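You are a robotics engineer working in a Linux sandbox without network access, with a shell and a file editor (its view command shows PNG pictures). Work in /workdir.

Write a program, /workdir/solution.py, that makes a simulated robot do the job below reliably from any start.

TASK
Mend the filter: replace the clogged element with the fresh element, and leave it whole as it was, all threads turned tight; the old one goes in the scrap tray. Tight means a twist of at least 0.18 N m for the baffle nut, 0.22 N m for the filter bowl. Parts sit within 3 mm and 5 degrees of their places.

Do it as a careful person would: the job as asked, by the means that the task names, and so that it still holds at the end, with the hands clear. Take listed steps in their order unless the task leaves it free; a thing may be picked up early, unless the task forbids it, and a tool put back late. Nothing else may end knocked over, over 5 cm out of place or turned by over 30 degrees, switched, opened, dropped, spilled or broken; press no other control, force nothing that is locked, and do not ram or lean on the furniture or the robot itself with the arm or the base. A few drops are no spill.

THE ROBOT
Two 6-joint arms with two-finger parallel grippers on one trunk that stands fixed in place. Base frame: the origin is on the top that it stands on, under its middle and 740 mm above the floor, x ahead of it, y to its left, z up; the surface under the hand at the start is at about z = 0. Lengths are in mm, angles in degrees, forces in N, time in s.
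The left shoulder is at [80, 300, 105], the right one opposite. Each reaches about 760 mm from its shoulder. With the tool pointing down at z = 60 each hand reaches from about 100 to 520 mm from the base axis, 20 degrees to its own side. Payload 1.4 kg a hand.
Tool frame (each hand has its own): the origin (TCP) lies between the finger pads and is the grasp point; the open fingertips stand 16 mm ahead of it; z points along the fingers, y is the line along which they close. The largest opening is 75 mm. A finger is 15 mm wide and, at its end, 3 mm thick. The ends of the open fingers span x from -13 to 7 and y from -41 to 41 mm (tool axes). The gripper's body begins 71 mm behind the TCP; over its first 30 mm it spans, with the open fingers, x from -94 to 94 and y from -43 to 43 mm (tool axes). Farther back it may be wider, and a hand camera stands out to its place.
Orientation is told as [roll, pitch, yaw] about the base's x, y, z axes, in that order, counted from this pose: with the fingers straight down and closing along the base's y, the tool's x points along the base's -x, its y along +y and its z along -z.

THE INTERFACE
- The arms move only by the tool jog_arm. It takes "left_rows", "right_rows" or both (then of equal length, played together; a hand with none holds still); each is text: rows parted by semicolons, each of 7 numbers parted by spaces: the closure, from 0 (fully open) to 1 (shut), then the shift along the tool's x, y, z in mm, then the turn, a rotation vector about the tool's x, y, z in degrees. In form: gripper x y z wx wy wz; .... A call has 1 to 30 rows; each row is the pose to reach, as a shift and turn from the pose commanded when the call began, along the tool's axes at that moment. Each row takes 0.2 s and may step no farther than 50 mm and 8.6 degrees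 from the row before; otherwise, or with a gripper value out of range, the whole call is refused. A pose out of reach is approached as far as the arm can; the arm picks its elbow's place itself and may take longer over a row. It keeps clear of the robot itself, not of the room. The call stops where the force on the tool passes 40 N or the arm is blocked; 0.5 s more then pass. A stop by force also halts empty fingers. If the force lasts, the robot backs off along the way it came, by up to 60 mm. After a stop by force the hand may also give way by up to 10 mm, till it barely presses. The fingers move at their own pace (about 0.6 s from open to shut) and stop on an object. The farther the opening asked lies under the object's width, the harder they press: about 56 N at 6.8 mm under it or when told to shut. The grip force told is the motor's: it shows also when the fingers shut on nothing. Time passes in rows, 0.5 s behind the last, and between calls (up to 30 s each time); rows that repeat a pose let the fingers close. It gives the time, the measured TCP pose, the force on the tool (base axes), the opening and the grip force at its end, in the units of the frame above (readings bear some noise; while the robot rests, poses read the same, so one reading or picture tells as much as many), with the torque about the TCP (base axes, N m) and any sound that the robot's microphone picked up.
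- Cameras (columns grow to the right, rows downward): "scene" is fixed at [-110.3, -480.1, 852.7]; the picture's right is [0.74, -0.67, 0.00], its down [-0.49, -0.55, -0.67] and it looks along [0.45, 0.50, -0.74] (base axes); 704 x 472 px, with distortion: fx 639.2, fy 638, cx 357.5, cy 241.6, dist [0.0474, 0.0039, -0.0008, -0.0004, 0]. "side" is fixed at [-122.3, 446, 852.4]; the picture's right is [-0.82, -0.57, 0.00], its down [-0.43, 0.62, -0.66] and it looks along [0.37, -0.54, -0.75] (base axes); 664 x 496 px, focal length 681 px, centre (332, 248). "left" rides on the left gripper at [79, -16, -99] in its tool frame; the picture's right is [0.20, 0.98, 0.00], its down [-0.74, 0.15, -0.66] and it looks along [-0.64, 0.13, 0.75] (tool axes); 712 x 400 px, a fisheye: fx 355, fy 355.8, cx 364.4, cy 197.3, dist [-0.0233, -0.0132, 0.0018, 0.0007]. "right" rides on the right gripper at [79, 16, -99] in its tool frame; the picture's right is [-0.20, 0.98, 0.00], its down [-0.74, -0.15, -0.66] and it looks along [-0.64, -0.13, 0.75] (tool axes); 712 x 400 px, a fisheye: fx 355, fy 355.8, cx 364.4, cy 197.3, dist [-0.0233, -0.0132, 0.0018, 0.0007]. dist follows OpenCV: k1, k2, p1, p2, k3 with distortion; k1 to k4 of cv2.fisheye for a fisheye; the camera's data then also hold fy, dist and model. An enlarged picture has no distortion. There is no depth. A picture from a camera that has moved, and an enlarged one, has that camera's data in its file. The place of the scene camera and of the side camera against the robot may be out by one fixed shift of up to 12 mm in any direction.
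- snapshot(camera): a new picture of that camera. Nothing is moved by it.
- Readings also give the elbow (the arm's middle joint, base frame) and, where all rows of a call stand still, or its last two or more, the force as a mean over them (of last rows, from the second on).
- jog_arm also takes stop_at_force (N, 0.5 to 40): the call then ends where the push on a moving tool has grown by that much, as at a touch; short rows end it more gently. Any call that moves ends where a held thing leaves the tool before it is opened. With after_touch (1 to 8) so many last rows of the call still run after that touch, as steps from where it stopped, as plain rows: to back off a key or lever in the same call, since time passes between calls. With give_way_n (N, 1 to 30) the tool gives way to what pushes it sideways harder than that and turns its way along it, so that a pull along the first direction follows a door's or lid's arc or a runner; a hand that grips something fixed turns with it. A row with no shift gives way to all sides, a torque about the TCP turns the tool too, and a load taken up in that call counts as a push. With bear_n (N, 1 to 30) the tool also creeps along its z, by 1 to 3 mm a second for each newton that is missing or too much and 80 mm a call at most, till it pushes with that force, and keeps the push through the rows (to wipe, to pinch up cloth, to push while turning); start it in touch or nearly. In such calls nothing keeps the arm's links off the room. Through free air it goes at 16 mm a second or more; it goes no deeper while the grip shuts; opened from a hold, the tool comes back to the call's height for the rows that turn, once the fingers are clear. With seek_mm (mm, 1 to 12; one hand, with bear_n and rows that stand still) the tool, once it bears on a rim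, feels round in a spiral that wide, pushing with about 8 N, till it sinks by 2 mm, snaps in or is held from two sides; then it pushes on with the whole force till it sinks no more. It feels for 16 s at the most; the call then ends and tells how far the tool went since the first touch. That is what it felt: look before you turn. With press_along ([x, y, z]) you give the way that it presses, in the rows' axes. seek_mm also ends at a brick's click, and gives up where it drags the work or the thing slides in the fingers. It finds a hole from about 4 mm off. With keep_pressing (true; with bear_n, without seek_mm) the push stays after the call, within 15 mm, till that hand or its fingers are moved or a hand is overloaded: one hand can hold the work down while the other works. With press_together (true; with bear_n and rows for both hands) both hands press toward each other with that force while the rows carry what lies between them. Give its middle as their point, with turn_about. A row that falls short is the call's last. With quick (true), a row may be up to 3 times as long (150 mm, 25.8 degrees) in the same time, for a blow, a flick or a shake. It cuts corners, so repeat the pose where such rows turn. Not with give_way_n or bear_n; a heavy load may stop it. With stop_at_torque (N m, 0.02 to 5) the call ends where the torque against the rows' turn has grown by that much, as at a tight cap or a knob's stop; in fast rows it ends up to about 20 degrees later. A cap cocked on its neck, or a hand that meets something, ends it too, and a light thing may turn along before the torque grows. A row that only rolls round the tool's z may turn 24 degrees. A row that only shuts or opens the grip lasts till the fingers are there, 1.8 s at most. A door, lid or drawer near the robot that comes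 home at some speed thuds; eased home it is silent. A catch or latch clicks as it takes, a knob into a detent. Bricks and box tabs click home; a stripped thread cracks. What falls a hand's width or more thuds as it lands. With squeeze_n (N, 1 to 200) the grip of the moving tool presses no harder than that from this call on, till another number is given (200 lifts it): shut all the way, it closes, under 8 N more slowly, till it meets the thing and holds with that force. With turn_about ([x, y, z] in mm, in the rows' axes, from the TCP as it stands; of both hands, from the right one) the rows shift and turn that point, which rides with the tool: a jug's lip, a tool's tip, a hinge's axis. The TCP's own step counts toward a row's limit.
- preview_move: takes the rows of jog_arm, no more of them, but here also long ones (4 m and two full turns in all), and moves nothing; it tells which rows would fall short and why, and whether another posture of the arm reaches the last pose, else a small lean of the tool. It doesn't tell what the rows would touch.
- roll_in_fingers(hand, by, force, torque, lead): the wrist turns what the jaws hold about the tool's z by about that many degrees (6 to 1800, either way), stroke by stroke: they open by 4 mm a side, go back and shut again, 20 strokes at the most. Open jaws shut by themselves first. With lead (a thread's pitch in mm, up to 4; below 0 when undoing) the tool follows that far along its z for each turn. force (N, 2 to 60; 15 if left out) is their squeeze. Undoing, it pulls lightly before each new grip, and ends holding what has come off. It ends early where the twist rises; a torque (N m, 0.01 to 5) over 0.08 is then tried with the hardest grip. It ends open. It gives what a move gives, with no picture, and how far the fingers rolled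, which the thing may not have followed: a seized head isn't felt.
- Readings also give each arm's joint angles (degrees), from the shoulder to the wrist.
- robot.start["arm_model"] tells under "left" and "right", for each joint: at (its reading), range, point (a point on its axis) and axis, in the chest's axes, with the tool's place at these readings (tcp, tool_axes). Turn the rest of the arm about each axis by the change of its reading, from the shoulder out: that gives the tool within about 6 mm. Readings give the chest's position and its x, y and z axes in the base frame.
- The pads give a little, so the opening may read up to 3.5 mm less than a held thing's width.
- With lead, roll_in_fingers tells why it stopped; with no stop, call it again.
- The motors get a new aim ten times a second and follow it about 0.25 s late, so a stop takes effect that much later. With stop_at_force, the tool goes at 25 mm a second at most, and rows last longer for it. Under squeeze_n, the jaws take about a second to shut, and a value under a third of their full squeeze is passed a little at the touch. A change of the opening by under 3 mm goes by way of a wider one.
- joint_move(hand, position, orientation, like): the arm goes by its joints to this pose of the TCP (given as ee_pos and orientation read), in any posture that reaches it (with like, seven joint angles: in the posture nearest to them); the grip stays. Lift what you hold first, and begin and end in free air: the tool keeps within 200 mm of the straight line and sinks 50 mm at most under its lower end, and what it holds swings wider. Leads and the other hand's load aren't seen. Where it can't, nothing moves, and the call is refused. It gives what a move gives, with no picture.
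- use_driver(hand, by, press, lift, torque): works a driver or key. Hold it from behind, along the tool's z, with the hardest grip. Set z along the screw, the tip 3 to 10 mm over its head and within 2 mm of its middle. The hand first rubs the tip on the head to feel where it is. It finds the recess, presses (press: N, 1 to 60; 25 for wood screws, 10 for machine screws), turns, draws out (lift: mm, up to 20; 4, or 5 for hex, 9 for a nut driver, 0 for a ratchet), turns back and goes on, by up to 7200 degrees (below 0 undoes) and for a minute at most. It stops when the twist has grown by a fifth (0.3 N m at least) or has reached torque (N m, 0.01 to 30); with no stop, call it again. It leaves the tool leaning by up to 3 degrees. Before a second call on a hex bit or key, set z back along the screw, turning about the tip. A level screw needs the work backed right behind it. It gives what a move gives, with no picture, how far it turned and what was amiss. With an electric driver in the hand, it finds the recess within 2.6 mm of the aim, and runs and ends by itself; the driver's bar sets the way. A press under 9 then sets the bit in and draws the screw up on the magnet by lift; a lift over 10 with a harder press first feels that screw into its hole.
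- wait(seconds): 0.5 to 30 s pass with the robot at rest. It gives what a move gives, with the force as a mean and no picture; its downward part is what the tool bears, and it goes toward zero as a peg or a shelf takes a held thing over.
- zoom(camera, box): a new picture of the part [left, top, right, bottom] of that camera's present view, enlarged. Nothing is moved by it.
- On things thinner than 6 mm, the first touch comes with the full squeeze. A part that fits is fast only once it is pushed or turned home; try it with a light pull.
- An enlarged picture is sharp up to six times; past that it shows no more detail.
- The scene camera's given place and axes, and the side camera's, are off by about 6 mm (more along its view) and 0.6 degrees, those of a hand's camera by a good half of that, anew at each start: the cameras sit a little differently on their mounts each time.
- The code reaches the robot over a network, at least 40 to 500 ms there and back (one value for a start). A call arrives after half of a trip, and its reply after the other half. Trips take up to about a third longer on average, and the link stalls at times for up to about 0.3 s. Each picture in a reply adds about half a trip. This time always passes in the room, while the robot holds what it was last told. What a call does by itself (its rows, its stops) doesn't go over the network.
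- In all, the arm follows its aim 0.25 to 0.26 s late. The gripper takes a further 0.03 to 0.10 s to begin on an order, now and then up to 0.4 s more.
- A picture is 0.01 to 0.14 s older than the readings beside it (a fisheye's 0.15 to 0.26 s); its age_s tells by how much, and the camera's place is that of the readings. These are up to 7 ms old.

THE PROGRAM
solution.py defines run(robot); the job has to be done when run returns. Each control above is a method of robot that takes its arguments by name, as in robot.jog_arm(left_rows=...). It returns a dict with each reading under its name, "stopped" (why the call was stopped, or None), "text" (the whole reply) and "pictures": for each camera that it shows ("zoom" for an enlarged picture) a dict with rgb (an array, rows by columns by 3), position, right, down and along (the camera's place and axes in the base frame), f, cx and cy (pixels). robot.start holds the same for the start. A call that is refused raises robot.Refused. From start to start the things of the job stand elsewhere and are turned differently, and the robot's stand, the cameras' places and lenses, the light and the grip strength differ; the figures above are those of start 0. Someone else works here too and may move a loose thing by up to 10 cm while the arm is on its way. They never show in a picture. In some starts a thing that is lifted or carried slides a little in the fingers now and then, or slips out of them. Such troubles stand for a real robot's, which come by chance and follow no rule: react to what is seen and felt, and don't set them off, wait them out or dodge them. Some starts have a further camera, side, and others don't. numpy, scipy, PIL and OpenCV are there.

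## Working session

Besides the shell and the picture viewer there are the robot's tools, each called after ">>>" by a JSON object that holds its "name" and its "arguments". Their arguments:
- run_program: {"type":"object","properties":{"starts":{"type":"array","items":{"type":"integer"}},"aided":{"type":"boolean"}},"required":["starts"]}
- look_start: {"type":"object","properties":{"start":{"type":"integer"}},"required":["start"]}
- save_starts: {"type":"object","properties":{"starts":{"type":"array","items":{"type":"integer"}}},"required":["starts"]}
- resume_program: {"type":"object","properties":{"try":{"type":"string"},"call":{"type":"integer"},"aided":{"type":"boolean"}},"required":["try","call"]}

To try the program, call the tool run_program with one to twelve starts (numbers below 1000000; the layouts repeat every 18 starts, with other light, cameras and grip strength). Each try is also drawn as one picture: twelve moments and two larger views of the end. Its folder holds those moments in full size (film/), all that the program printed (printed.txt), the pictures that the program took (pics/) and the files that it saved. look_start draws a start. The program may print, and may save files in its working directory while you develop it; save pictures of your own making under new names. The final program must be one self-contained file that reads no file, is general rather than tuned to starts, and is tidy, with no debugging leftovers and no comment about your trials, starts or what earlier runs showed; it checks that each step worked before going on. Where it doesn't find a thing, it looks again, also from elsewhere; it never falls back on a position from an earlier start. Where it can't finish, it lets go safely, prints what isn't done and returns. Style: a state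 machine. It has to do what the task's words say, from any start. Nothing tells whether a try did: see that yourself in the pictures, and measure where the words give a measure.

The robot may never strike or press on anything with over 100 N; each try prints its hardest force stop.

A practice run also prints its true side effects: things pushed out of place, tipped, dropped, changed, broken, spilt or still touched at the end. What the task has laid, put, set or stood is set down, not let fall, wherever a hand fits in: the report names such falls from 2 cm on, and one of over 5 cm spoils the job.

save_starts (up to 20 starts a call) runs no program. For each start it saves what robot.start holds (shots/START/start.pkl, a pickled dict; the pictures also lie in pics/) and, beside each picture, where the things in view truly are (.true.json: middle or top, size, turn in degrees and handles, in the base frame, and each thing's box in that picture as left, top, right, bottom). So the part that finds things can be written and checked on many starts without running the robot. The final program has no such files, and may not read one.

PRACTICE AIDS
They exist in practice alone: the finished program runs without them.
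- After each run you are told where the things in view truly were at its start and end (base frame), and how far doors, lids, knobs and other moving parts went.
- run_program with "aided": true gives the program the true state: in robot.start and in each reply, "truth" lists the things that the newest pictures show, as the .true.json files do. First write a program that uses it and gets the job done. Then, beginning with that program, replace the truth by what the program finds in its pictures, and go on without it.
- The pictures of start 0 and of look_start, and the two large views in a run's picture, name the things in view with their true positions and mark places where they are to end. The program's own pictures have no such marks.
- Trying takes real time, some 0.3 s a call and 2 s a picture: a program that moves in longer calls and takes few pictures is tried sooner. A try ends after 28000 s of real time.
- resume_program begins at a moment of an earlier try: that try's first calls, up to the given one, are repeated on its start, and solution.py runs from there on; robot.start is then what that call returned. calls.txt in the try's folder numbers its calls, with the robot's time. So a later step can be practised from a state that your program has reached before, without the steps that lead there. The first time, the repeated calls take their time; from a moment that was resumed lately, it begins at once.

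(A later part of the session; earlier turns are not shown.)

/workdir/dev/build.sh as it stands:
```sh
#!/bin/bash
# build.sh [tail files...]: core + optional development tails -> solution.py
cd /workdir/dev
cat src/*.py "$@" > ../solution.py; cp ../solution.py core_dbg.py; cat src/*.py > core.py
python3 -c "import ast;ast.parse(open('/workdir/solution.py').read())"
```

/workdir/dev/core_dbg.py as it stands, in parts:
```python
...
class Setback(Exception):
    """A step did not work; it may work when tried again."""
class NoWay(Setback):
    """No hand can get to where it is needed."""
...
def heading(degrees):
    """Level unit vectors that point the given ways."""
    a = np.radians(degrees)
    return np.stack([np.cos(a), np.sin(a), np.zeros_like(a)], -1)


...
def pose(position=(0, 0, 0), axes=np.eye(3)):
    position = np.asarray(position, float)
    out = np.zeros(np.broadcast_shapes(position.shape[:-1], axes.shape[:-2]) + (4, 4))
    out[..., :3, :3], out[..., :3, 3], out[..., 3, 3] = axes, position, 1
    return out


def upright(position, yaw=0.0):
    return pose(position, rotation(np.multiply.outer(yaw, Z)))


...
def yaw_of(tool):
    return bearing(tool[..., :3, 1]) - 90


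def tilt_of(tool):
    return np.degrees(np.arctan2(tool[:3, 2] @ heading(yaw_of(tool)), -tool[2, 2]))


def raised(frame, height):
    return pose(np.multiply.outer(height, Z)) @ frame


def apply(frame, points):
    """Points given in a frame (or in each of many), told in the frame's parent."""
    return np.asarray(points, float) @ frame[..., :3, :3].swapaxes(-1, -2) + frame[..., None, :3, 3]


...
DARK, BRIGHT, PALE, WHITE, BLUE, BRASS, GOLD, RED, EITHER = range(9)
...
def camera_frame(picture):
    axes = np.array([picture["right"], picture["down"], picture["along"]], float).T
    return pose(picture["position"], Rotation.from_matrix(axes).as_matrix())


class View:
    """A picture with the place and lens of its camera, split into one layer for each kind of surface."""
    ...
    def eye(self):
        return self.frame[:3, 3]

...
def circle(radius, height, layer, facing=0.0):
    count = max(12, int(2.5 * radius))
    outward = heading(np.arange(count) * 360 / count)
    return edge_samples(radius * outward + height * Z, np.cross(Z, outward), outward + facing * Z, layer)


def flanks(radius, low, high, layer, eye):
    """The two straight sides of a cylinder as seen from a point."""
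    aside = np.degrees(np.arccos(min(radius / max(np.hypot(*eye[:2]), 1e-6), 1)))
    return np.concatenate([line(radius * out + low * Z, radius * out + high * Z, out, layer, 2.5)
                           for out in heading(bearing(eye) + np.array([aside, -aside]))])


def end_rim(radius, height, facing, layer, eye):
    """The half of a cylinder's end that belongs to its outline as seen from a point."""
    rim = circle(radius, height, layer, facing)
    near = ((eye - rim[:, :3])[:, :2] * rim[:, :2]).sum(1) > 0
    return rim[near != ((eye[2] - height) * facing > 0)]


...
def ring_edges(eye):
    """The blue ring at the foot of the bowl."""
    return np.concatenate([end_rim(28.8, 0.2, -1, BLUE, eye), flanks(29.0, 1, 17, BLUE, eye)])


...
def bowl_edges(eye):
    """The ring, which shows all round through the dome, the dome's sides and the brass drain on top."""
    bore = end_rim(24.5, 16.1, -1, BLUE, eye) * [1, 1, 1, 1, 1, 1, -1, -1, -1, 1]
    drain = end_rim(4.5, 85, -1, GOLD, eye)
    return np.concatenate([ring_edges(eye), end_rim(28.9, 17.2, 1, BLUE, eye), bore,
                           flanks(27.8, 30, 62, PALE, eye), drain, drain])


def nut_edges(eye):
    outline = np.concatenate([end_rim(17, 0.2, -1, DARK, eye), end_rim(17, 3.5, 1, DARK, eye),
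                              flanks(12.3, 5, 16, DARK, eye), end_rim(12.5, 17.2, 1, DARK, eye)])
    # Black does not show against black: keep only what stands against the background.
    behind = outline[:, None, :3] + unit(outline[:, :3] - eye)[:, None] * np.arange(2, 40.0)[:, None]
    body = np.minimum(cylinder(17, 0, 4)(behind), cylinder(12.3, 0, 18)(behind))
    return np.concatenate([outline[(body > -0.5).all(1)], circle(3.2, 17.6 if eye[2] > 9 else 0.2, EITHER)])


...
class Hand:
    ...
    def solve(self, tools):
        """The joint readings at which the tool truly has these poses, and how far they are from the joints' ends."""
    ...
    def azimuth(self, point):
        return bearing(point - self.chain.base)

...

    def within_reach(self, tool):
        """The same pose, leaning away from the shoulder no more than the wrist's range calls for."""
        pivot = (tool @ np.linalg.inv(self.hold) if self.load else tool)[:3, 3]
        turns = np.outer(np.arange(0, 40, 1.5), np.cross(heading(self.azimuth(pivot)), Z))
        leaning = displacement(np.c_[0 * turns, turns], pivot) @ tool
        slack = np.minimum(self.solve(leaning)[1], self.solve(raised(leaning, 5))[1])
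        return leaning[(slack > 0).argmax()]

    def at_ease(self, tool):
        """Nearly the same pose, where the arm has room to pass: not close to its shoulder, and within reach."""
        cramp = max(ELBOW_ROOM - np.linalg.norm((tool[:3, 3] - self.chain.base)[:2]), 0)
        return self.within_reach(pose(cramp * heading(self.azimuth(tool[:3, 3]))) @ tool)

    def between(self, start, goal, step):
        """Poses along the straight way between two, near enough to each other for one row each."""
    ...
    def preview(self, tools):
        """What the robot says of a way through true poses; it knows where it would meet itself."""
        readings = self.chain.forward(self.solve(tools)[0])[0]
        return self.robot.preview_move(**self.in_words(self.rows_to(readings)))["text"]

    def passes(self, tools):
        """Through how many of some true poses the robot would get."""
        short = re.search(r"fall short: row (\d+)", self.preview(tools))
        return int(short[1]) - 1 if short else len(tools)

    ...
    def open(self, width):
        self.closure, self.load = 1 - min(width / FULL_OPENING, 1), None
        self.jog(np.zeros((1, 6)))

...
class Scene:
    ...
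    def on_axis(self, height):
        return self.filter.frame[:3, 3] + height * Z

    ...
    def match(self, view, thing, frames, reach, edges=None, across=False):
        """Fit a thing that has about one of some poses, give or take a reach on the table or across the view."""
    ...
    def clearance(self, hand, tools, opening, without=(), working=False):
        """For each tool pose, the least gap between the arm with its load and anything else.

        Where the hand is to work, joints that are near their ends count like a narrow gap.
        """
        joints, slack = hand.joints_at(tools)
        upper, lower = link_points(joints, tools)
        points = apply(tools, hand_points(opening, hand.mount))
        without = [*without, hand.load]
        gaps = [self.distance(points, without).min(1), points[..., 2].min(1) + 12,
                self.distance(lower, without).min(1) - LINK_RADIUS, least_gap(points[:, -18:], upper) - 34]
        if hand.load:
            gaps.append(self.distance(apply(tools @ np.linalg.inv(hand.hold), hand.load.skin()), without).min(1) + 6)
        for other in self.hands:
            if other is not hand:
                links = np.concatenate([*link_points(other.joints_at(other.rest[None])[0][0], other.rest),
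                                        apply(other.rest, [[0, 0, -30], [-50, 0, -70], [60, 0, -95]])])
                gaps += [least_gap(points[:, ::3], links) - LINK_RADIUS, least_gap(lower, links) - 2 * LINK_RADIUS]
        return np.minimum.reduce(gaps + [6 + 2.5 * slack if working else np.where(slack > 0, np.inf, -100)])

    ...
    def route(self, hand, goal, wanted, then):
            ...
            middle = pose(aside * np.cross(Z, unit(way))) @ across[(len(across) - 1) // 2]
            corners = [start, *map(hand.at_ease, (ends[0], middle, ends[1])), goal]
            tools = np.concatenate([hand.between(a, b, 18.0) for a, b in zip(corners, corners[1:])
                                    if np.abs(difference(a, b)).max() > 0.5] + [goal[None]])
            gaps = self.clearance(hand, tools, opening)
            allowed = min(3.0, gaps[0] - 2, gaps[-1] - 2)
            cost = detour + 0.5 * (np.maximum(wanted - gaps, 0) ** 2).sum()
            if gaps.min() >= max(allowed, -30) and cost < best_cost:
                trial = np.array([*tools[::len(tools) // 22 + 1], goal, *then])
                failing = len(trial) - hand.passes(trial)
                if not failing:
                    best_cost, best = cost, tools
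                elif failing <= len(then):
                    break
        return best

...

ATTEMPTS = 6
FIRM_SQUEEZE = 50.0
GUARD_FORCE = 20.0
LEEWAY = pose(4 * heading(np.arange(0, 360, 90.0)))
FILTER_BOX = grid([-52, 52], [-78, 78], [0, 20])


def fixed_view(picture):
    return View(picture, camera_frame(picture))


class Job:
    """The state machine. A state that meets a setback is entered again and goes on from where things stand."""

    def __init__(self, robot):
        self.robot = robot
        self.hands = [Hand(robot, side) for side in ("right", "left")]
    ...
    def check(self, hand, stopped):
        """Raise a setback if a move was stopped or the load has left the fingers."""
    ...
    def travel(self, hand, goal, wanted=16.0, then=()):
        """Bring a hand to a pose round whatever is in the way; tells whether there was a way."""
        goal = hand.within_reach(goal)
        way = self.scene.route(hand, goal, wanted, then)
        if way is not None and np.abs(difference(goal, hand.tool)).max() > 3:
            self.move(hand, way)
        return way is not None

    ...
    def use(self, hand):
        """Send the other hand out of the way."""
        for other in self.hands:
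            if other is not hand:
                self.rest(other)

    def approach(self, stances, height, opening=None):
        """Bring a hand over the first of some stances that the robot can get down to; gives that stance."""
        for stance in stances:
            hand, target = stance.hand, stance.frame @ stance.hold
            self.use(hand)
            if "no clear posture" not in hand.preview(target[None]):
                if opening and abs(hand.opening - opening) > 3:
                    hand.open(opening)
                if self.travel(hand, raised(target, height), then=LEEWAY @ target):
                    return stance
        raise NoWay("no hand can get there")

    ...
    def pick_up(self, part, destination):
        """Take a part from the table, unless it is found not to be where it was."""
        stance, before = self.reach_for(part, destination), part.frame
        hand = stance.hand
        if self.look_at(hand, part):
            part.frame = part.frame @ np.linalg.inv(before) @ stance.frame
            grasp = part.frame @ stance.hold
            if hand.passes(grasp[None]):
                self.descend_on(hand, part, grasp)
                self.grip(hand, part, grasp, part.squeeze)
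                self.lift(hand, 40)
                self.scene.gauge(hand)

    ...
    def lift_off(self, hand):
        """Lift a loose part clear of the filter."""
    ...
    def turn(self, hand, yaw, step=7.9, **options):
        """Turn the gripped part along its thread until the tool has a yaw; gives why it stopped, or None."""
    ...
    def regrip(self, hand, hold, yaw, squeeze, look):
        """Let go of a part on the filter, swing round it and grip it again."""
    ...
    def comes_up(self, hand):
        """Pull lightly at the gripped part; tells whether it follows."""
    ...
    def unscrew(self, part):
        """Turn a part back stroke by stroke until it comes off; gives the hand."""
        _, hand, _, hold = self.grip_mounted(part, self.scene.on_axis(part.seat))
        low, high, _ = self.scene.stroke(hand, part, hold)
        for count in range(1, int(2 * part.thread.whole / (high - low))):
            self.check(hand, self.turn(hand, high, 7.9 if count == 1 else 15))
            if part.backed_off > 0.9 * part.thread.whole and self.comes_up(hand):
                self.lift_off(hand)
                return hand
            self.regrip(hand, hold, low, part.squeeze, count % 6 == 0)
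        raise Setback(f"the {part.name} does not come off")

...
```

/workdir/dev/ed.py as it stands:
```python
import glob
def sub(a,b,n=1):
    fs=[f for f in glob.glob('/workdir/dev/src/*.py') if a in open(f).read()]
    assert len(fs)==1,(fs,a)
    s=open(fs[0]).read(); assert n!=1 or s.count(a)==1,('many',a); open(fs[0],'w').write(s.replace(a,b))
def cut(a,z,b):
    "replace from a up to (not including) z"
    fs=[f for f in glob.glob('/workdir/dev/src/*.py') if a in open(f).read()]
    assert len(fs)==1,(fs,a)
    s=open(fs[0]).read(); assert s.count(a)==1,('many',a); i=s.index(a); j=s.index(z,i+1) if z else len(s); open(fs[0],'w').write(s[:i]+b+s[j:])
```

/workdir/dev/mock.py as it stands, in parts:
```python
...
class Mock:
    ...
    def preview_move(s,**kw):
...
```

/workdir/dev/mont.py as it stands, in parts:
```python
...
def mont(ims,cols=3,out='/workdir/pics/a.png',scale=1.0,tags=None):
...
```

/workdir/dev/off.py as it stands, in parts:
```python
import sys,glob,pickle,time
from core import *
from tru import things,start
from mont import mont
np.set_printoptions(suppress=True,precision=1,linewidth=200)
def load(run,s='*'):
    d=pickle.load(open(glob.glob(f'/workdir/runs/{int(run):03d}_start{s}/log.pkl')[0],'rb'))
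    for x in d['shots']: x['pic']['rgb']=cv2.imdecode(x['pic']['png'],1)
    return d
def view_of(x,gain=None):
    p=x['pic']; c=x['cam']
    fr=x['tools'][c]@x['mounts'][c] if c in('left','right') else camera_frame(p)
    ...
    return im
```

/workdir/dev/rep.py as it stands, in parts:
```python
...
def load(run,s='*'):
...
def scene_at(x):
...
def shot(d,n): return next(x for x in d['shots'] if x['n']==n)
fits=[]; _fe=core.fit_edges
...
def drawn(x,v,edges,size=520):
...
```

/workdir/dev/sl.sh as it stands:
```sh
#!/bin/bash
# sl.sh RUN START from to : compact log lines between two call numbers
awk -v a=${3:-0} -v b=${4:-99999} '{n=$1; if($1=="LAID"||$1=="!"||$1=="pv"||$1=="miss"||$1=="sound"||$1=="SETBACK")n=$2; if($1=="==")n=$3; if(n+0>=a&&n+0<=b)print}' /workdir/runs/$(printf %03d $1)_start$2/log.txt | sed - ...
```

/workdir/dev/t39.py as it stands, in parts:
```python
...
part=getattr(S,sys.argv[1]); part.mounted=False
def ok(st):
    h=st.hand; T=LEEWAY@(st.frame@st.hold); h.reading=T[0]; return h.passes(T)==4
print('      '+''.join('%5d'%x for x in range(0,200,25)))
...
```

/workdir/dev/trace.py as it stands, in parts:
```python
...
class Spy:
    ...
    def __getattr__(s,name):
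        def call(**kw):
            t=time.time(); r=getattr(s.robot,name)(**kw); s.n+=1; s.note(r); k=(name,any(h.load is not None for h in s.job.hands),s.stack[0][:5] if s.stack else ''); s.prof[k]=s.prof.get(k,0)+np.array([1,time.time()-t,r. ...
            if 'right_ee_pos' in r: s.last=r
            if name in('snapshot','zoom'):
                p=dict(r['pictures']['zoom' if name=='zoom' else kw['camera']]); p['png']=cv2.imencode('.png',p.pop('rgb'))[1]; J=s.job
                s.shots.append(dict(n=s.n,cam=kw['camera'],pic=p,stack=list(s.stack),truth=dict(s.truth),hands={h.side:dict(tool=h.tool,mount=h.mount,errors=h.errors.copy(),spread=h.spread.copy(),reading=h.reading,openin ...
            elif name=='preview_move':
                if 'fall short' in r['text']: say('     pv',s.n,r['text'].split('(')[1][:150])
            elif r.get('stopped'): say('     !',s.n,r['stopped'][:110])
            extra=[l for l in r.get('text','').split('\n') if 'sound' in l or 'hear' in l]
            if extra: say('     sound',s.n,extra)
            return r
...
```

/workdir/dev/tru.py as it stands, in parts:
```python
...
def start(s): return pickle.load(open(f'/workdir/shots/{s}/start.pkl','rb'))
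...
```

View /workdir/pics/a.png

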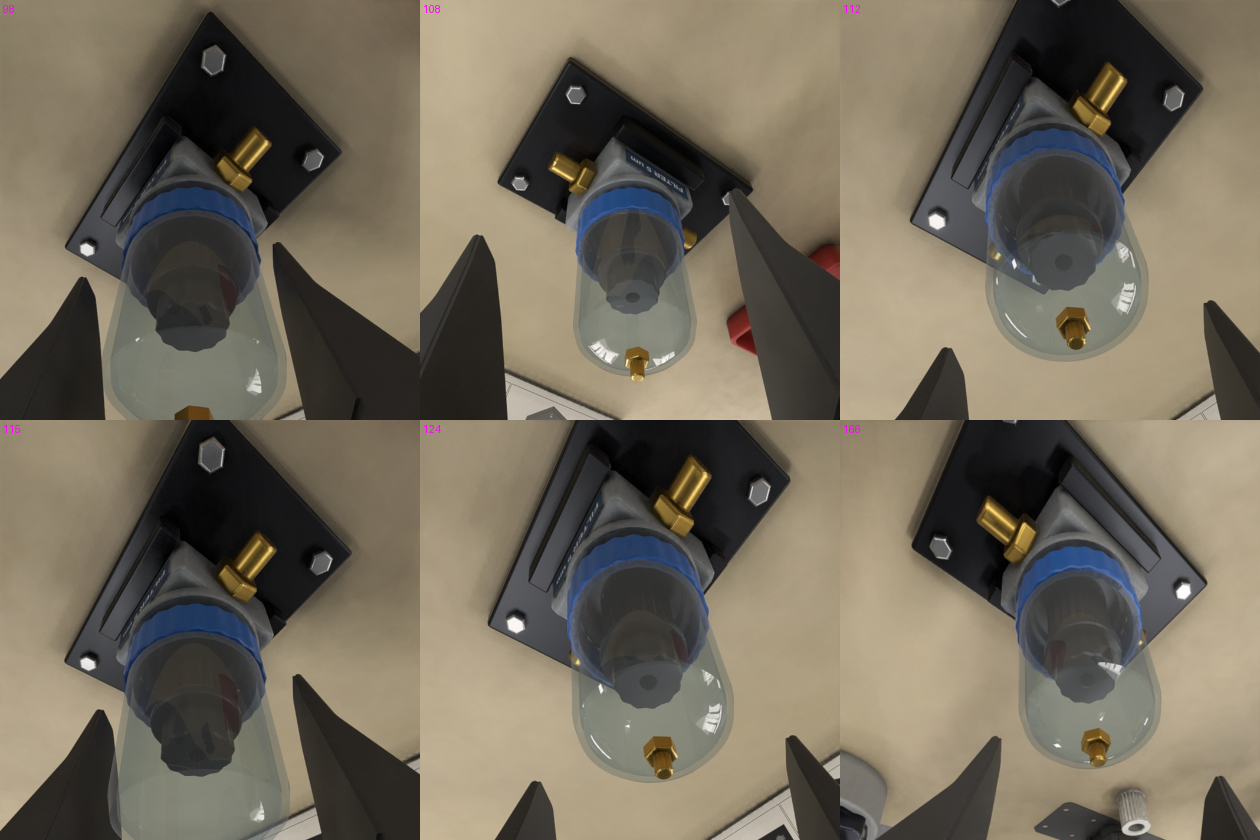

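```bash
cd /workdir/dev; sed -n '/^== FIT_FRESH/,/^== FIT_NUT/p' ../runs/034_start53/log.txt | sed -E 's/ +/ /g; s/\[ /[/g; s/; the commanded.*//' | grep -v " lift \| let_go \| turn " | cut -c1-170 | awk '/ pv /{c++; if(c%3!=1)next} {print}' | head -60; for s in 35 71 89; do grep -A40 "== FIT_FRESH" ../runs/034_start$s/log.txt | grep -m1 "approach [rl]"; done
```

```text
== FIT_FRESH 224 cpu 49
230 415s approach right tilt -15 aside -40 merit 7 rank 0
231 415s look_at fresh True R[-130.9 -204.3 77.8] y-18 l15 w54.7 F[2 0 1] Mz0.00 q0.97 n95 me [-141.7 -200.8 21.4] t0 true [-143. -194. 20.] t0
 miss 233 FIT_FRESH [4.1 -2.6 7.9 0.2 0.2 -0.4] []
 miss 235 FIT_FRESH [4.2 -2.9 38.2 0.2 0.2 -0.5] []
SETBACK 235 the right hand has stopped 39 mm short
239 427s spot bowl True q0.25 n38 me [84.5 -177. 48.5] t0 true [78. -177. 49.] t0
239 427s spot nut False q0.24 n8 me [-142.7 -29.1 10.2] t0 true [-144. -27. 9.] t0
239 427s spot fresh True q0.17 n17 me [-136.3 -204.1 20. ] t0 true [-143. -194. 20.] t0
242 445s spot nut True q0.49 n17 me [-145.1 -35.2 9. ] t0 true [-144. -27. 9.] t0
== FIT_FRESH 242 cpu 70
 pv 243 row 1: the arm would meet the robot's body; short by 5.0 mm and 2.0 degrees; no clear posture reaches the last pose from here; it does with the tool t
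 miss 250 approach [0.1 16.8 61.9 -4. -1.6 4.1] []
250 465s approach !
SETBACK 250 the left hand has stopped 17 mm short
257 481s spot bowl True q0.82 n122 me [84.4 -176.1 48.5] t0 true [78. -177. 49.] t0
257 481s spot nut False q0.31 n10 me [-145.1 -35.2 9. ] t0 true [-144. -27. 9.] t0
257 481s spot fresh True q0.31 n28 me [-136.2 -204.5 20. ] t0 true [-143. -194. 20.] t0
260 493s spot nut True q0.22 n11 me [-144.9 -35.6 9. ] t0 true [-144. -27. 9.] t0
== FIT_FRESH 260 cpu 83
 miss 268 approach [-0.2 18.8 64.7 -3.9 -1.2 3.8] []
268 512s approach !
SETBACK 268 the left hand has stopped 21 mm short
275 528s spot bowl True q0.85 n126 me [84.9 -176.1 48.5] t0 true [78. -177. 49.] t0
275 528s spot nut False q0.25 n8 me [-144.9 -35.6 9. ] t0 true [-144. -27. 9.] t0
275 528s spot fresh True q0.21 n21 me [-135.6 -204.4 20. ] t0 true [-143. -194. 20.] t0
278 541s spot nut True q0.20 n10 me [-145.3 -34.6 9. ] t0 true [-144. -27. 9.] t0
== FIT_FRESH 278 cpu 97
285 559s approach left tilt 42 aside -50 merit 4 rank 1
286 559s look_at fresh True L[-131.7 -199.4 81.5] y-133 l42 w55.4 F[1 0 1] Mz-0.02 q0.96 n96 me [-135.5 -201.1 23.2] t0 true [-143. -194. 20.] t0
 miss 288 FIT_FRESH [-1.2 -0.6 -8.2 1.1 0.3 -0.2] []
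292 567s grip fresh L[-130.6 -197.6 41.6] y-132 l42 w29.3 F[1 -2 1] Mz0.03 hold [-5.9 -0.5 38.3] 39 1
294 569s gauge fresh True L[-130.4 -196.8 80. ] y-132 l42 w29.3 F[-1 3 -1] Mz-0.01 hold [-4.3 -0. 38.4] 38 0 q0.79 n48 me [-133.4 -200.2 61.6] t1 true [-143. -195. 59.] t
297 574s approach left tilt 42 aside 0 merit 20 rank 0
298 574s correct fresh True L[-7.5 2.2 142.9] y-60 l41 w29.3 F[-1 0 0] Mz-0.01 d [-3.8 -0.3 -1. 0.4 -0.2 -0.2] q0.89 n49
299 574s gauge fresh True L[-7.5 2.2 142.9] y-60 l41 w29.3 F[-1 0 0] Mz-0.01 hold [-4. 0.1 38.4] 38 0 q0.60 n36 me [-5.6 -1. 124.5] t1 true [-4. -2. 124.] t1
305 585s lower fresh 6.0 L[-1.9 0.9 94.3] y-60 l42 w29.3 F[-2 1 4] Mz0.02
308 588s correct True L[0.1 1.9 130. ] y-59 l40 w55.5 F[0 0 0] Mz0.01 d [1.3 0.1 0.1 0.2 -0.1 0.2] q0.89 n48
== FIT_NUT 308 cpu 102
```

```bash
cd /workdir/dev; sed -n '/^== FIT_BOWL/,$p' ../runs/034_start69/log.txt | sed -E 's/ +/ /g; s/\[ /[/g; s/; the commanded.*//' | grep -v " let_go \| turn " | cut -c1-170 | head -24; tail -8 ../runs/034_start69/calls.txt; ls ../runs/034_start69/film
```

```text
== FIT_BOWL 382 cpu 80
386 719s approach right tilt -15 aside -70 merit 11 rank 0
387 719s look_at bowl True R[89.5 -274.8 126.5] y-77 l15 w74.9 F[0 0 0] Mz0.02 q0.76 n105 me [91.7 -273.9 47.4] t0 true [81. -273. 49.] t0
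391 727s grip bowl R[91.8 -277.7 35. ] y-77 l15 w54.4 F[-2 1 1] Mz-0.02 hold [3.8 0.2 36. ] -15 -0
392 729s lift bowl R[93. -277.2 71.3] y-77 l15 w54.5 F[0 0 -1] Mz0.00
393 729s gauge bowl True R[93. -277.2 71.3] y-77 l15 w54.5 F[0 0 -1] Mz0.00 hold [3.7 -0. 37.2] -15 0 q0.73 n101 me [92.3 -273.6 82.6] t1 true [82. -272. 85.] t0
397 737s approach right tilt 45 aside 60 merit 28 rank 0
400 743s lower bowl -1.4 R[39.8 -208.8 44.9] y76 l46 w54.5 F[0 -1 6] Mz-0.01
402 747s lift R[39.4 -208.3 134.3] y76 l46 w74.7 F[-2 1 -2] Mz0.02
LAID 402 filter bowl 60.130571727476294
SETBACK 402 laid on its side for practice
405 750s spot bowl True q0.82 n121 me [32.2 -208.3 28.3] t91 true [21. -204. 29.] t92
405 750s find bowl 
== FIT_BOWL 405 cpu 88
408 757s approach right tilt -49 aside 54 merit 10 rank 0
409 757s look_at bowl True R[32.9 -197.2 119.3] y75 l41 w74.7 F[1 0 0] Mz0.01 q0.25 n39 me [31.1 -209.7 28. ] t91 true [21. -204. 29.] t92
414 770s grip bowl R[35.5 -196.9 36.3] y75 l42 w54.6 F[-1 2 -1] Mz-0.03 hold [8.1 0.1 34.9] -43 -0
415 771s lift bowl R[33.6 -196.3 73.9] y76 l42 w54.6 F[0 0 -1] Mz0.00
416 771s gauge bowl False R[33.6 -196.3 73.9] y76 l42 w54.6 F[0 0 -1] Mz0.00 hold [8.1 0.1 34.9] -43 -0 q0.36 n47 me [30.3 -209.4 65.5] t91 true [20. -205. 66.] t91
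420 780s approach right tilt -35 aside -90 merit 28 rank 0
421 780s gauge bowl True R[44.4 -180.7 77.8] y-73 l35 w54.6 F[1 0 0] Mz0.02 hold [8.1 -0. 34.7] -43 0 q0.55 n71 me [41.4 -170. 89.2] t14 true [35. -167. 90.] t14
425 787s lower bowl -2.4 R[46.2 -178.4 40.1] y-74 l36 w54.6 F[0 0 4] Mz-0.01
427 791s lift R[44.9 -178.3 120.9] y-74 l36 w74.7 F[0 0 0] Mz-0.01
428 791s spot bowl False me None true [42. -179. 49.] t0
422 782.6 s jog_arm
423 783.7 s jog_arm
424 784.7 s jog_arm
425 787.4 s jog_arm
426 788.5 s jog_arm
427 791.2 s jog_arm
428 791.3 s zoom
429 792.3 s snapshot
00_0s.png
01_26s.png
02_72s.png
03_97s.png
04_142s.png
05_179s.png
06_255s.png
07_319s.png
08_446s.png
09_552s.png
10_725s.png
11_792s.png
```

```bash
cd /workdir/dev; export OMP_NUM_THREADS=1; sed -n '/^428 /,$p' ../runs/034_start69/log.txt | sed -E 's/ +/ /g' | cut -c1-170 | head -8; python3 - <<'E'
from rep import *
d=load(34,69); ims=[];tags=[]
for n in(428,429):
    x=shot(d,n); S,h,v=scene_at(x); b=S.bowl; b.frame=upright([41+S.on_axis(0)[0],-176+S.on_axis(0)[1],0]); del fits[:]; print(S.match(v,b,[b.frame],18) is not None,[(round(f.quality,2),f.count) for f,_ in fits]); ims.append(drawn(x,v,fits[0][1] if fits else None,600)); tags.append(str(n))
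ims.append(np.ascontiguousarray(cv2.resize(cv2.imread('../runs/034_start69/film/11_792s.png')[...,::-1],None,fx=.8,fy=.8))); tags.append('')
mont(ims,cols=2,tags=tags)
print([ (t.name,t.frame[:3,3]) for t in S.things if t.frame is not None]); print(h.tool[:3,3],yaw_of(h.tool),tilt_of(h.tool))
b.frame=None
T=h.between(h.tool,h.rest,18.); print(S.clearance(h,T,75),h.solve(T)[1]); print(h.solve(h.tool[None]),h.chain.limits.T)
E
```

```text
428 791s spot bowl False me None true [ 42. -179. 49.] t0
429 791s spot bowl False me None true [ 42. -179. 49.] t0
429 791s find bowl !
429 791s look_at bowl ! R[ 44.9 -178.3 120.9] y-74 l36 w74.7 F[0 0 0] Mz-0.01 me None true [ 42. -179. 49.] t0
SETBACK 429 the right hand finds no way back
429 791s find bowl !
429 791s find bowl !
429 791s find bowl !
False [(np.float64(0.43), 51), (np.float64(0.44), 52), (np.float64(0.44), 52)]
False [(np.float64(0.32), 38), (np.float64(0.33), 39), (np.float64(0.32), 38)]
[('filter', array([220.5, -59.3,   0. ])), ('scrap tray', array([223.7, 164.6,  -4.1])), ('leaflet', array([ 492. , -187.7,    0. ])), ('filter bowl', array([ 261.5, -235.3,    0. ])), ('baffle nut', array([220.5, -59.3,  90. ])), ('clogged element', array([219.5, 166.9,   3.2])), ('fresh element', array([220.5, -59.3,  50. ])), ('mast', array([0., 0., 0.])), ('shoulder', array([  60.1, -300.1,    0. ])), ('shoulder', array([ 60.1, 299.9,   0. ]))]
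[ 265.3 -237.6  120.9] -73.65330783548956 -35.586263792299825
[  97.8  103.1   99.7 -100.  -100.  -100.  -100.  -100.    69.6   59.5   52.4   49.4] [ 3.6  1.6  0.2 -0.8 -1.4 -1.6 -1.4 -0.9  0.   1.2  2.7  4.5]
(array([[-14.4,   1.5, 117.9,  79.4,  58.9,  53.9]]), array([6.1])) [[-148.  -88.    2.  -88.    2. -118.]
 [ 173.  118.  175.   88.  178.  118.]]
```

View /workdir/pics/a.png

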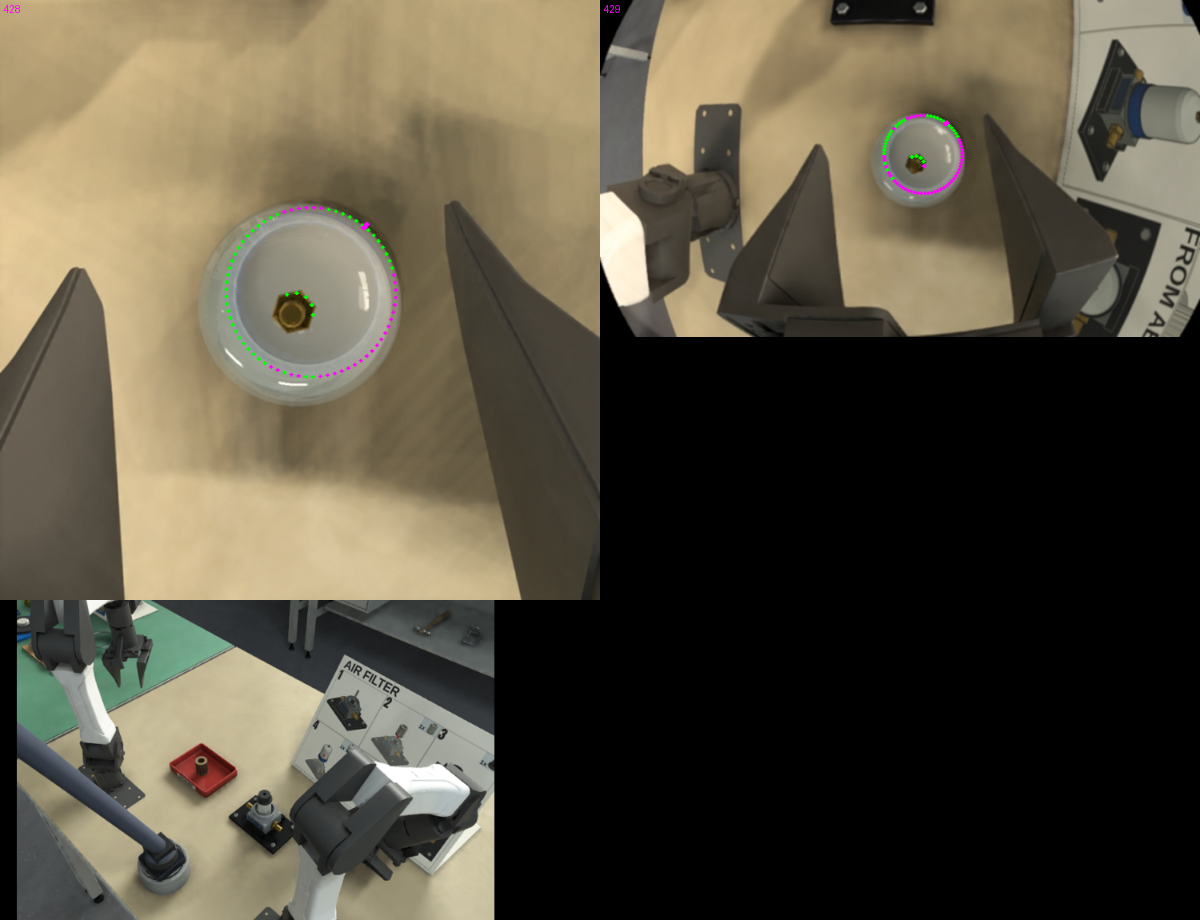

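```bash
cd /workdir/dev; sed -n 228,252p ../runs/034_start53/calls.txt | tr '\n' ';'; cat > ../solution.py <<'E'
def run(robot):
    print(robot.start["text"][:900])
    print(robot.preview_move(right_rows="0.27 0 0 10 0 0 0;0.27 0 0 20 0 0 0;0.27 0 0 30 0 0 0")["text"][:600])
E
```

```text
228 409.6 s jog_arm;229 409.9 s preview_move;230 414.9 s jog_arm;231 414.9 s zoom;232 415.4 s preview_move;233 416.5 s jog_arm;234 417.3 s jog_arm;235 418.3 s jog_arm;236 418.8 s preview_move;237 426.3 s jog_arm;238 427.3 s jog_arm;239 427.4 s snapshot;240 442.2 s preview_move;241 444.6 s jog_arm;242 444.7 s snapshot;243 448.0 s preview_move;244 448.2 s preview_move;245 452.2 s jog_arm;246 452.3 s preview_move;247 452.5 s preview_move;248 457.9 s jog_arm;249 462.7 s jog_arm;250 464.8 s jog_arm;251 465.0 s preview_move;252 465.2 s preview_move;
```

>>> {"name": "resume_program", "arguments": {"try": "034_start53", "call": 234, "aided": true}}

```text
start 53: the program ran to its end; ended at 416 s after 1 calls; force stops 0; side effects: none; picture: runs/035_start53/film.png
truly, at the start (base frame, mm): fresh element middle [137.0, -254.0, 20.0], turned -75.0 degrees; baffle nut middle [280.0, -60.0, 99.0], turned -90.0 degrees; filter bowl middle [280.0, -60.0, 99.0], turned -90.0 degrees; clogged element middle [280.0, -60.0, 70.0], turned -90.0 degrees; scrap tray top [290.0, 160.0, 4.0], turned -90.0 degrees; scrap tray middle [290.0, 160.0, 13.0], turned -90.0 degrees; leaflet middle [606.0, -99.0, 133.0], turned -96.0 degrees
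truly, at the end (base frame, mm): fresh element middle [137.0, -254.0, 20.0], turned -75.0 degrees; baffle nut middle [136.0, -86.0, 9.0], turned -45.0 degrees; filter bowl middle [358.0, -237.0, 49.0], turned -70.0 degrees; clogged element middle [287.0, 161.0, 24.0], turned -64.0 degrees; scrap tray top [290.0, 160.0, 4.0], turned -90.0 degrees; scrap tray middle [290.0, 160.0, 13.0], turned -90.0 degrees
clock: 416.0
left_ee_pos: [223.9, 446.0, 145.5]
left_orientation: [-0.5, -2.7, 43.3]
left_ft_force: [-1.1, -1.4, 0.7]
left_moment: [-0.03, 0.0, -0.03]
left_gripper_width: 55.5
left_gripper_force: 0.0
left_joint angles: [-42.3, -4.3, 0.0, 103.7, 77.9, 89.5, 1.0]
left_elbow: [61.0, 300.5, 367.7]
right_ee_pos: [140.0, -260.4, 73.7]
right_orientation: [-0.9, 16.0, -17.7]
right_ft_force: [1.1, -0.2, -0.1]
right_moment: [0.04, 0.0, 0.0]
right_gripper_width: 54.8
right_gripper_force: 0.1
right_joint angles: [5.3, -17.5, 0.0, 135.9, 76.7, 84.7, 22.1]
right_elbow: [-0.0, -304.5, 358.4]
right hand out of reach, approached as far as the arm can: row 1 (row 1: the arm would meet the robot's body; short by 5.0 mm and 0.0 degrees)
right joints allow a turn about the tool's z of: [0.0, -20.0]
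chest position: [0.1, 0.0, 105.1]
chest axes: [[1.0, 0.0, 0.0], [0.0, 1.0, 0.0], [0.0, 0.0, 1.0]]
right hand would fall short: row 1, 2, 3 (row 1: the arm would meet the robot's body; short by 10.0 mm and 0.0 degrees; no clear posture reaches the last pose from here; it does with the tool turned by [-14.0, 4.0, 4.0] degrees about the base axes)
```

```bash
cd /workdir/dev; export OMP_NUM_THREADS=1; python3 t35.py '[34]' | cut -c1-200;  ./sl.sh 34 68 222 300 170 | grep "approach\|LAID\|miss\|look_at" | head -12; python3 - <<'E'
import pickle,numpy as np
for s,k in((20,'leaflet'),(68,'scrap tray')):
    d=pickle.load(open(f'/workdir/runs/034_start{s}/log.pkl','rb')); last=None
    for x in d['shots']:
        t=x['truth'].get(k)
        if t and t['centre']!=last: last=t['centre']; print(s,x['n'],x['stack'],last,t['yaw'],x['frames'][k] is not None and x['frames'][k][:3,3].round())
E
```

```text
034_start53 baffle nut [136. -87.   9.] -> [186. -24.   9.] first listed at new place 317 ['FIT_NUT', 'look_at'] old first seen 195 held 190
034_start68 clogged element [294. 160.  24.] -> [298. 172.  24.] first listed at new place 279 ['FIT_FRESH', 'look_at'] old first seen 221 held 214
034_start68 scrap tray [290. 160.  13.] -> [294. 172.  13.] first listed at new place 279 ['FIT_FRESH', 'look_at'] old first seen 7 held None
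034_start89 baffle nut [ 353. -241.    9.] -> [ 430. -190.    9.] first listed at new place 354 ['FIT_NUT', 'look_at'] old first seen 266 held 260
224 431s look_at tray True L[-31.5 246.5 131.9] y-27 l0 w55.3 F[0 -1 0] Mz0.00 q0.80 n57 me [12.8 222.4 -0.8] t0 true [10. 220. 13.] t0
225 431s look_at clogged True L[-31.5 246.5 131.9] y-27 l0 w55.3 F[0 -1 0] Mz0.00 q0.95 n96 me [19. 221.7 22.1] t0 true [14. 220. 24.] t0
228 439s approach left tilt -15 aside 80 merit 5 rank 0
229 439s look_at fresh True L[77.4 71.6 80. ] y38 l15 w55.3 F[0 0 1] Mz-0.01 q0.99 n97 me [74. 70.3 18.6] t0 true [75. 71. 20.] t0
239 456s approach left tilt 45 aside 50 merit 23 rank 0
LAID 244 fresh element 59.83283397157601
260 513s approach left tilt -48 aside -130 merit 8 rank 0
261 513s look_at fresh True L[-170.7 165.8 66.4] y-14 l42 w54.6 F[-1 0 0] Mz0.00 q0.20 n20 me [-165.8 165.8 20.8] t90 true [-162. 168. 15.] t90
271 531s approach left tilt -35 aside 50 merit 21 rank 0
279 541s look_at fresh True L[-147. 155.3 82.3] y-17 l35 w54.8 F[0 1 0] Mz0.01 q0.92 n85 me [-143.2 152.6 23.6] t0 true [-142. 151. 20.] t0
288 563s approach right tilt 0 aside 0 merit 11 rank 0
289 563s look_at fresh True R[-144.8 151.4 83.4] y78 l0 w55.0 F[0 0 1] Mz0.00 q0.94 n94 me [-138.8 154.8 24.6] t0 true [-142. 151. 20.] t0
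20 9 ['SURVEY'] [390.0, 44.0, 133.0] -85.0 [402.  43.   0.]
68 7 ['SURVEY'] [290.0, 160.0, 13.0] -90.0 False
68 279 ['FIT_FRESH', 'look_at'] [294.0, 172.0, 13.0] -90.0 [304. 174.  -1.]
```

```bash
cd /workdir/dev; cat > p5.py <<'E'
from ed import *
sub('''    bore = end_rim(24.5''','''    if np.hypot(*eye[:2]) < 0.16 * eye[2]:  # from straight above, the dome hides the ring
        return np.concatenate([circle(27.8, 62, PALE), circle(5.2, 85, GOLD)])
    bore = end_rim(24.5''')
sub('''    def within_reach(self, tool):''','''    def within_reach(self, tool, spare=0.0):''')
sub('''        return leaning[(slack > 0).argmax()]''','''        return leaning[np.minimum(slack, spare + 0.1).argmax()] if slack.max() > 0 else tool''')
sub('''heading(self.azimuth(tool[:3, 3]))) @ tool)''','''heading(self.azimuth(tool[:3, 3]))) @ tool, 2.0)''')
sub('''np.where(slack > 0, np.inf, -100)''','''np.where(slack > -1.5, np.inf, -100)''')
sub('''trial = np.array([*tools[::len(tools) // 22 + 1], goal, *then])''','''trial = np.array([*tools[::len(tools) // (29 - len(then)) + 1], goal, *then])''')
sub('''ATTEMPTS = 6''','''ATTEMPTS = 8''')
sub('''LEEWAY = pose(4 * heading(np.arange(0, 360, 90.0)))
''','''''')
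sub('''def fixed_view(picture):
    return View(picture, camera_frame(picture))
''','''def fixed_view(picture):
    return View(picture, camera_frame(picture))


def round_about(hand, target, height, leeway):
    """Poses on all sides of the way down to a target."""
    levels = [hand.within_reach(raised(target, share * height)) for share in (0.8, 0.4)] + [target]
    return np.concatenate([pose(leeway * heading(np.arange(0, 360, 90.0))) @ level for level in levels])
''')
cut('''        for stance in stances:
            hand, target = stance.hand''','''        raise NoWay("no hand can get there")''','''        for leeway, stance in product((7, 2), stances):
            hand, target = stance.hand, stance.frame @ stance.hold
            self.use(hand)
            if "no clear posture" not in hand.preview(target[None]):
                if opening and abs(hand.opening - opening) > 3:
                    hand.open(opening)
                if self.travel(hand, raised(target, height), then=round_about(hand, target, height, leeway)):
                    return stance
''')
sub('''            if hand.passes(grasp[None]):
''','''            way = round_about(hand, grasp, part.lift, 2)
            if hand.passes(way) == len(way):
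''')
cut('''        for count in range(1, int(2 * part.thread.whole / (high - low))):''','''        raise Setback(f"the {part.name} does not come off")''','''        blocked = False
        for count in range(int(2 * part.thread.whole / (high - low))):
            nearly_off = part.backed_off > 0.9 * part.thread.whole
            if (nearly_off or blocked) and self.comes_up(hand):
                self.lift_off(hand)
                return hand
            if count:
                self.regrip(hand, hold, low, part.squeeze, count % 6 == 0)
            if count or nearly_off:
                blocked = self.turn(hand, high, 15, stop_at_torque=0.25)
            else:
                self.check(hand, self.turn(hand, high))
''')
E
python3 p5.py; sed -i "s/if 'sound' in l or 'hear' in l\]/if 'sound' in l or 'hear' in l or ('out of reach' in l and name=='jog_arm')]/; s/say('     sound',s.n,extra)/say('     sound',s.n,[l[-110:] for l in extra])/" trace.py; sed -i 's/T=LEEWAY@(st.frame@st.hold)/T=pose(4*heading(np.arange(0,360,90.)))@(st.frame@st.hold)/' t39.py; ./build.sh; export OMP_NUM_THREADS=1; cat > t40.py <<'E'
from rep import *
import glob
ims=[];tags=[]
for run,s in((34,69),(33,69),(34,67),(34,54)):
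  d=load(run,s); k=0
  for x in d['shots']:
    if x['stack'][-1] in('look_at','gauge') and x['frames']['filter bowl'] is not None and x['cam'] in x['hands']:
        H=x['hands'][x['cam']]; eye=apply(np.linalg.inv(x['frames']['filter bowl']),[(H['tool']@H['mount'])[:3,3]])[0]; r=np.hypot(*eye[:2])/eye[2]
        if 0<r<0.36 and k<4 and eye[2]<300:
            S,h,v=scene_at(x); b=S.bowl; del fits[:]; S.match(v,b,[b.frame],10); k+=1
            if fits: f,e=max(fits,key=lambda a:a[0].count); ims.append(drawn(x,v,e,320)); tags.append('%d r%.2f q%.2f'%(x['n'],r,f.quality))
print(tags); mont(ims[:12],cols=4,tags=tags)
E
python3 t40.py
```

```text
['387 r0.21 q0.75', '393 r0.35 q0.72', '416 r0.21 q0.44', '421 r0.21 q0.57', '404 r0.36 q0.91', '928 r0.22 q0.75', '934 r0.34 q0.70', '937 r0.33 q0.70', '424 r0.21 q0.81', '431 r0.32 q0.93', '456 r0.21 q0.61', '462 r0.21 q0.52', '389 r0.22 q0.81', '395 r0.35 q0.89', '416 r0.21 q0.48', '421 r0.21 q0.75']
```

View /workdir/pics/a.png

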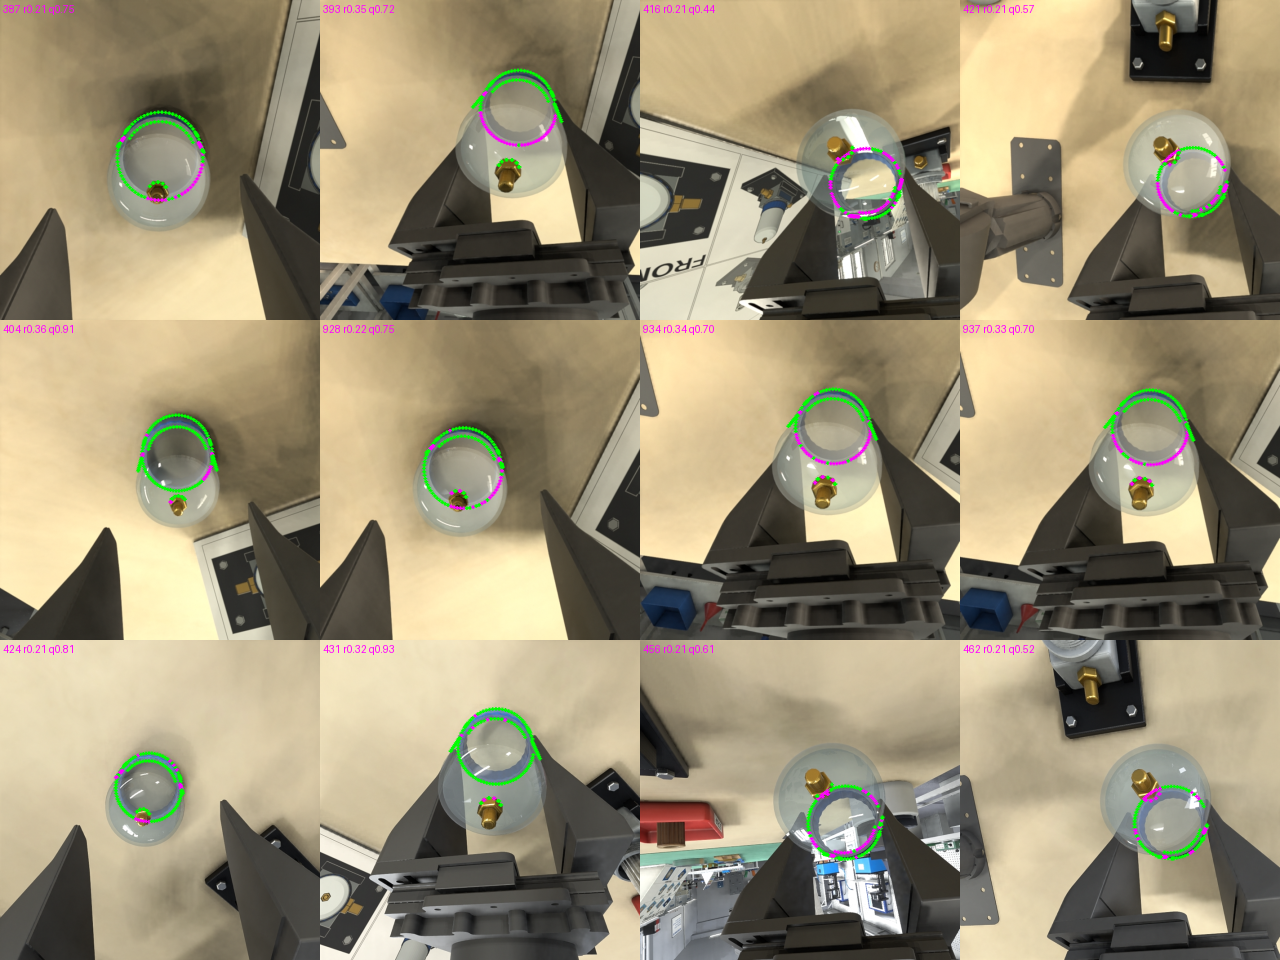

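```bash
cd /workdir/dev; cat > p6.py <<'E'
from ed import *
cut('''    if np.hypot(*eye[:2]) < 0.16 * eye[2]:''','''def nut_edges''','''    aside, above = np.hypot(*eye[:2]), eye[2] - 62
    if aside < 0.25 * above:  # from straight above, the dome hides the ring
        return np.concatenate([circle(27.9, 62, PALE), circle(5.2, 85, GOLD)])
    dome = end_rim(27.9, 63, 1, PALE, eye) if aside < 0.6 * above else flanks(27.8, 30, 62, PALE, eye)
    bore = end_rim(24.5, 16.1, -1, BLUE, eye) * [1, 1, 1, 1, 1, 1, -1, -1, -1, 1]
    drain = end_rim(4.5, 85, -1, GOLD, eye)
    return np.concatenate([ring_edges(eye), end_rim(28.9, 17.2, 1, BLUE, eye), bore, dome, drain, drain])


''')
sub('''"""The ring, which shows all round through the dome, the dome's sides and the brass drain on top."""''','''"""The ring, which shows all round through the dome, the dome's outline and the brass drain on top."""''')
E
python3 p6.py; ./build.sh; export OMP_NUM_THREADS=1; sed -i 's/k<4 and/k<(6 if s==69 and run==34 else 2) and/' t40.py; python3 t40.py
```

```text
['387 r0.21 q0.75', '393 r0.35 q0.54', '416 r0.21 q0.47', '421 r0.21 q0.55', '428 r0.09 q0.90', '404 r0.36 q0.75', '928 r0.22 q0.74', '424 r0.21 q0.78', '431 r0.32 q0.71', '389 r0.22 q0.74', '395 r0.35 q0.89']
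```

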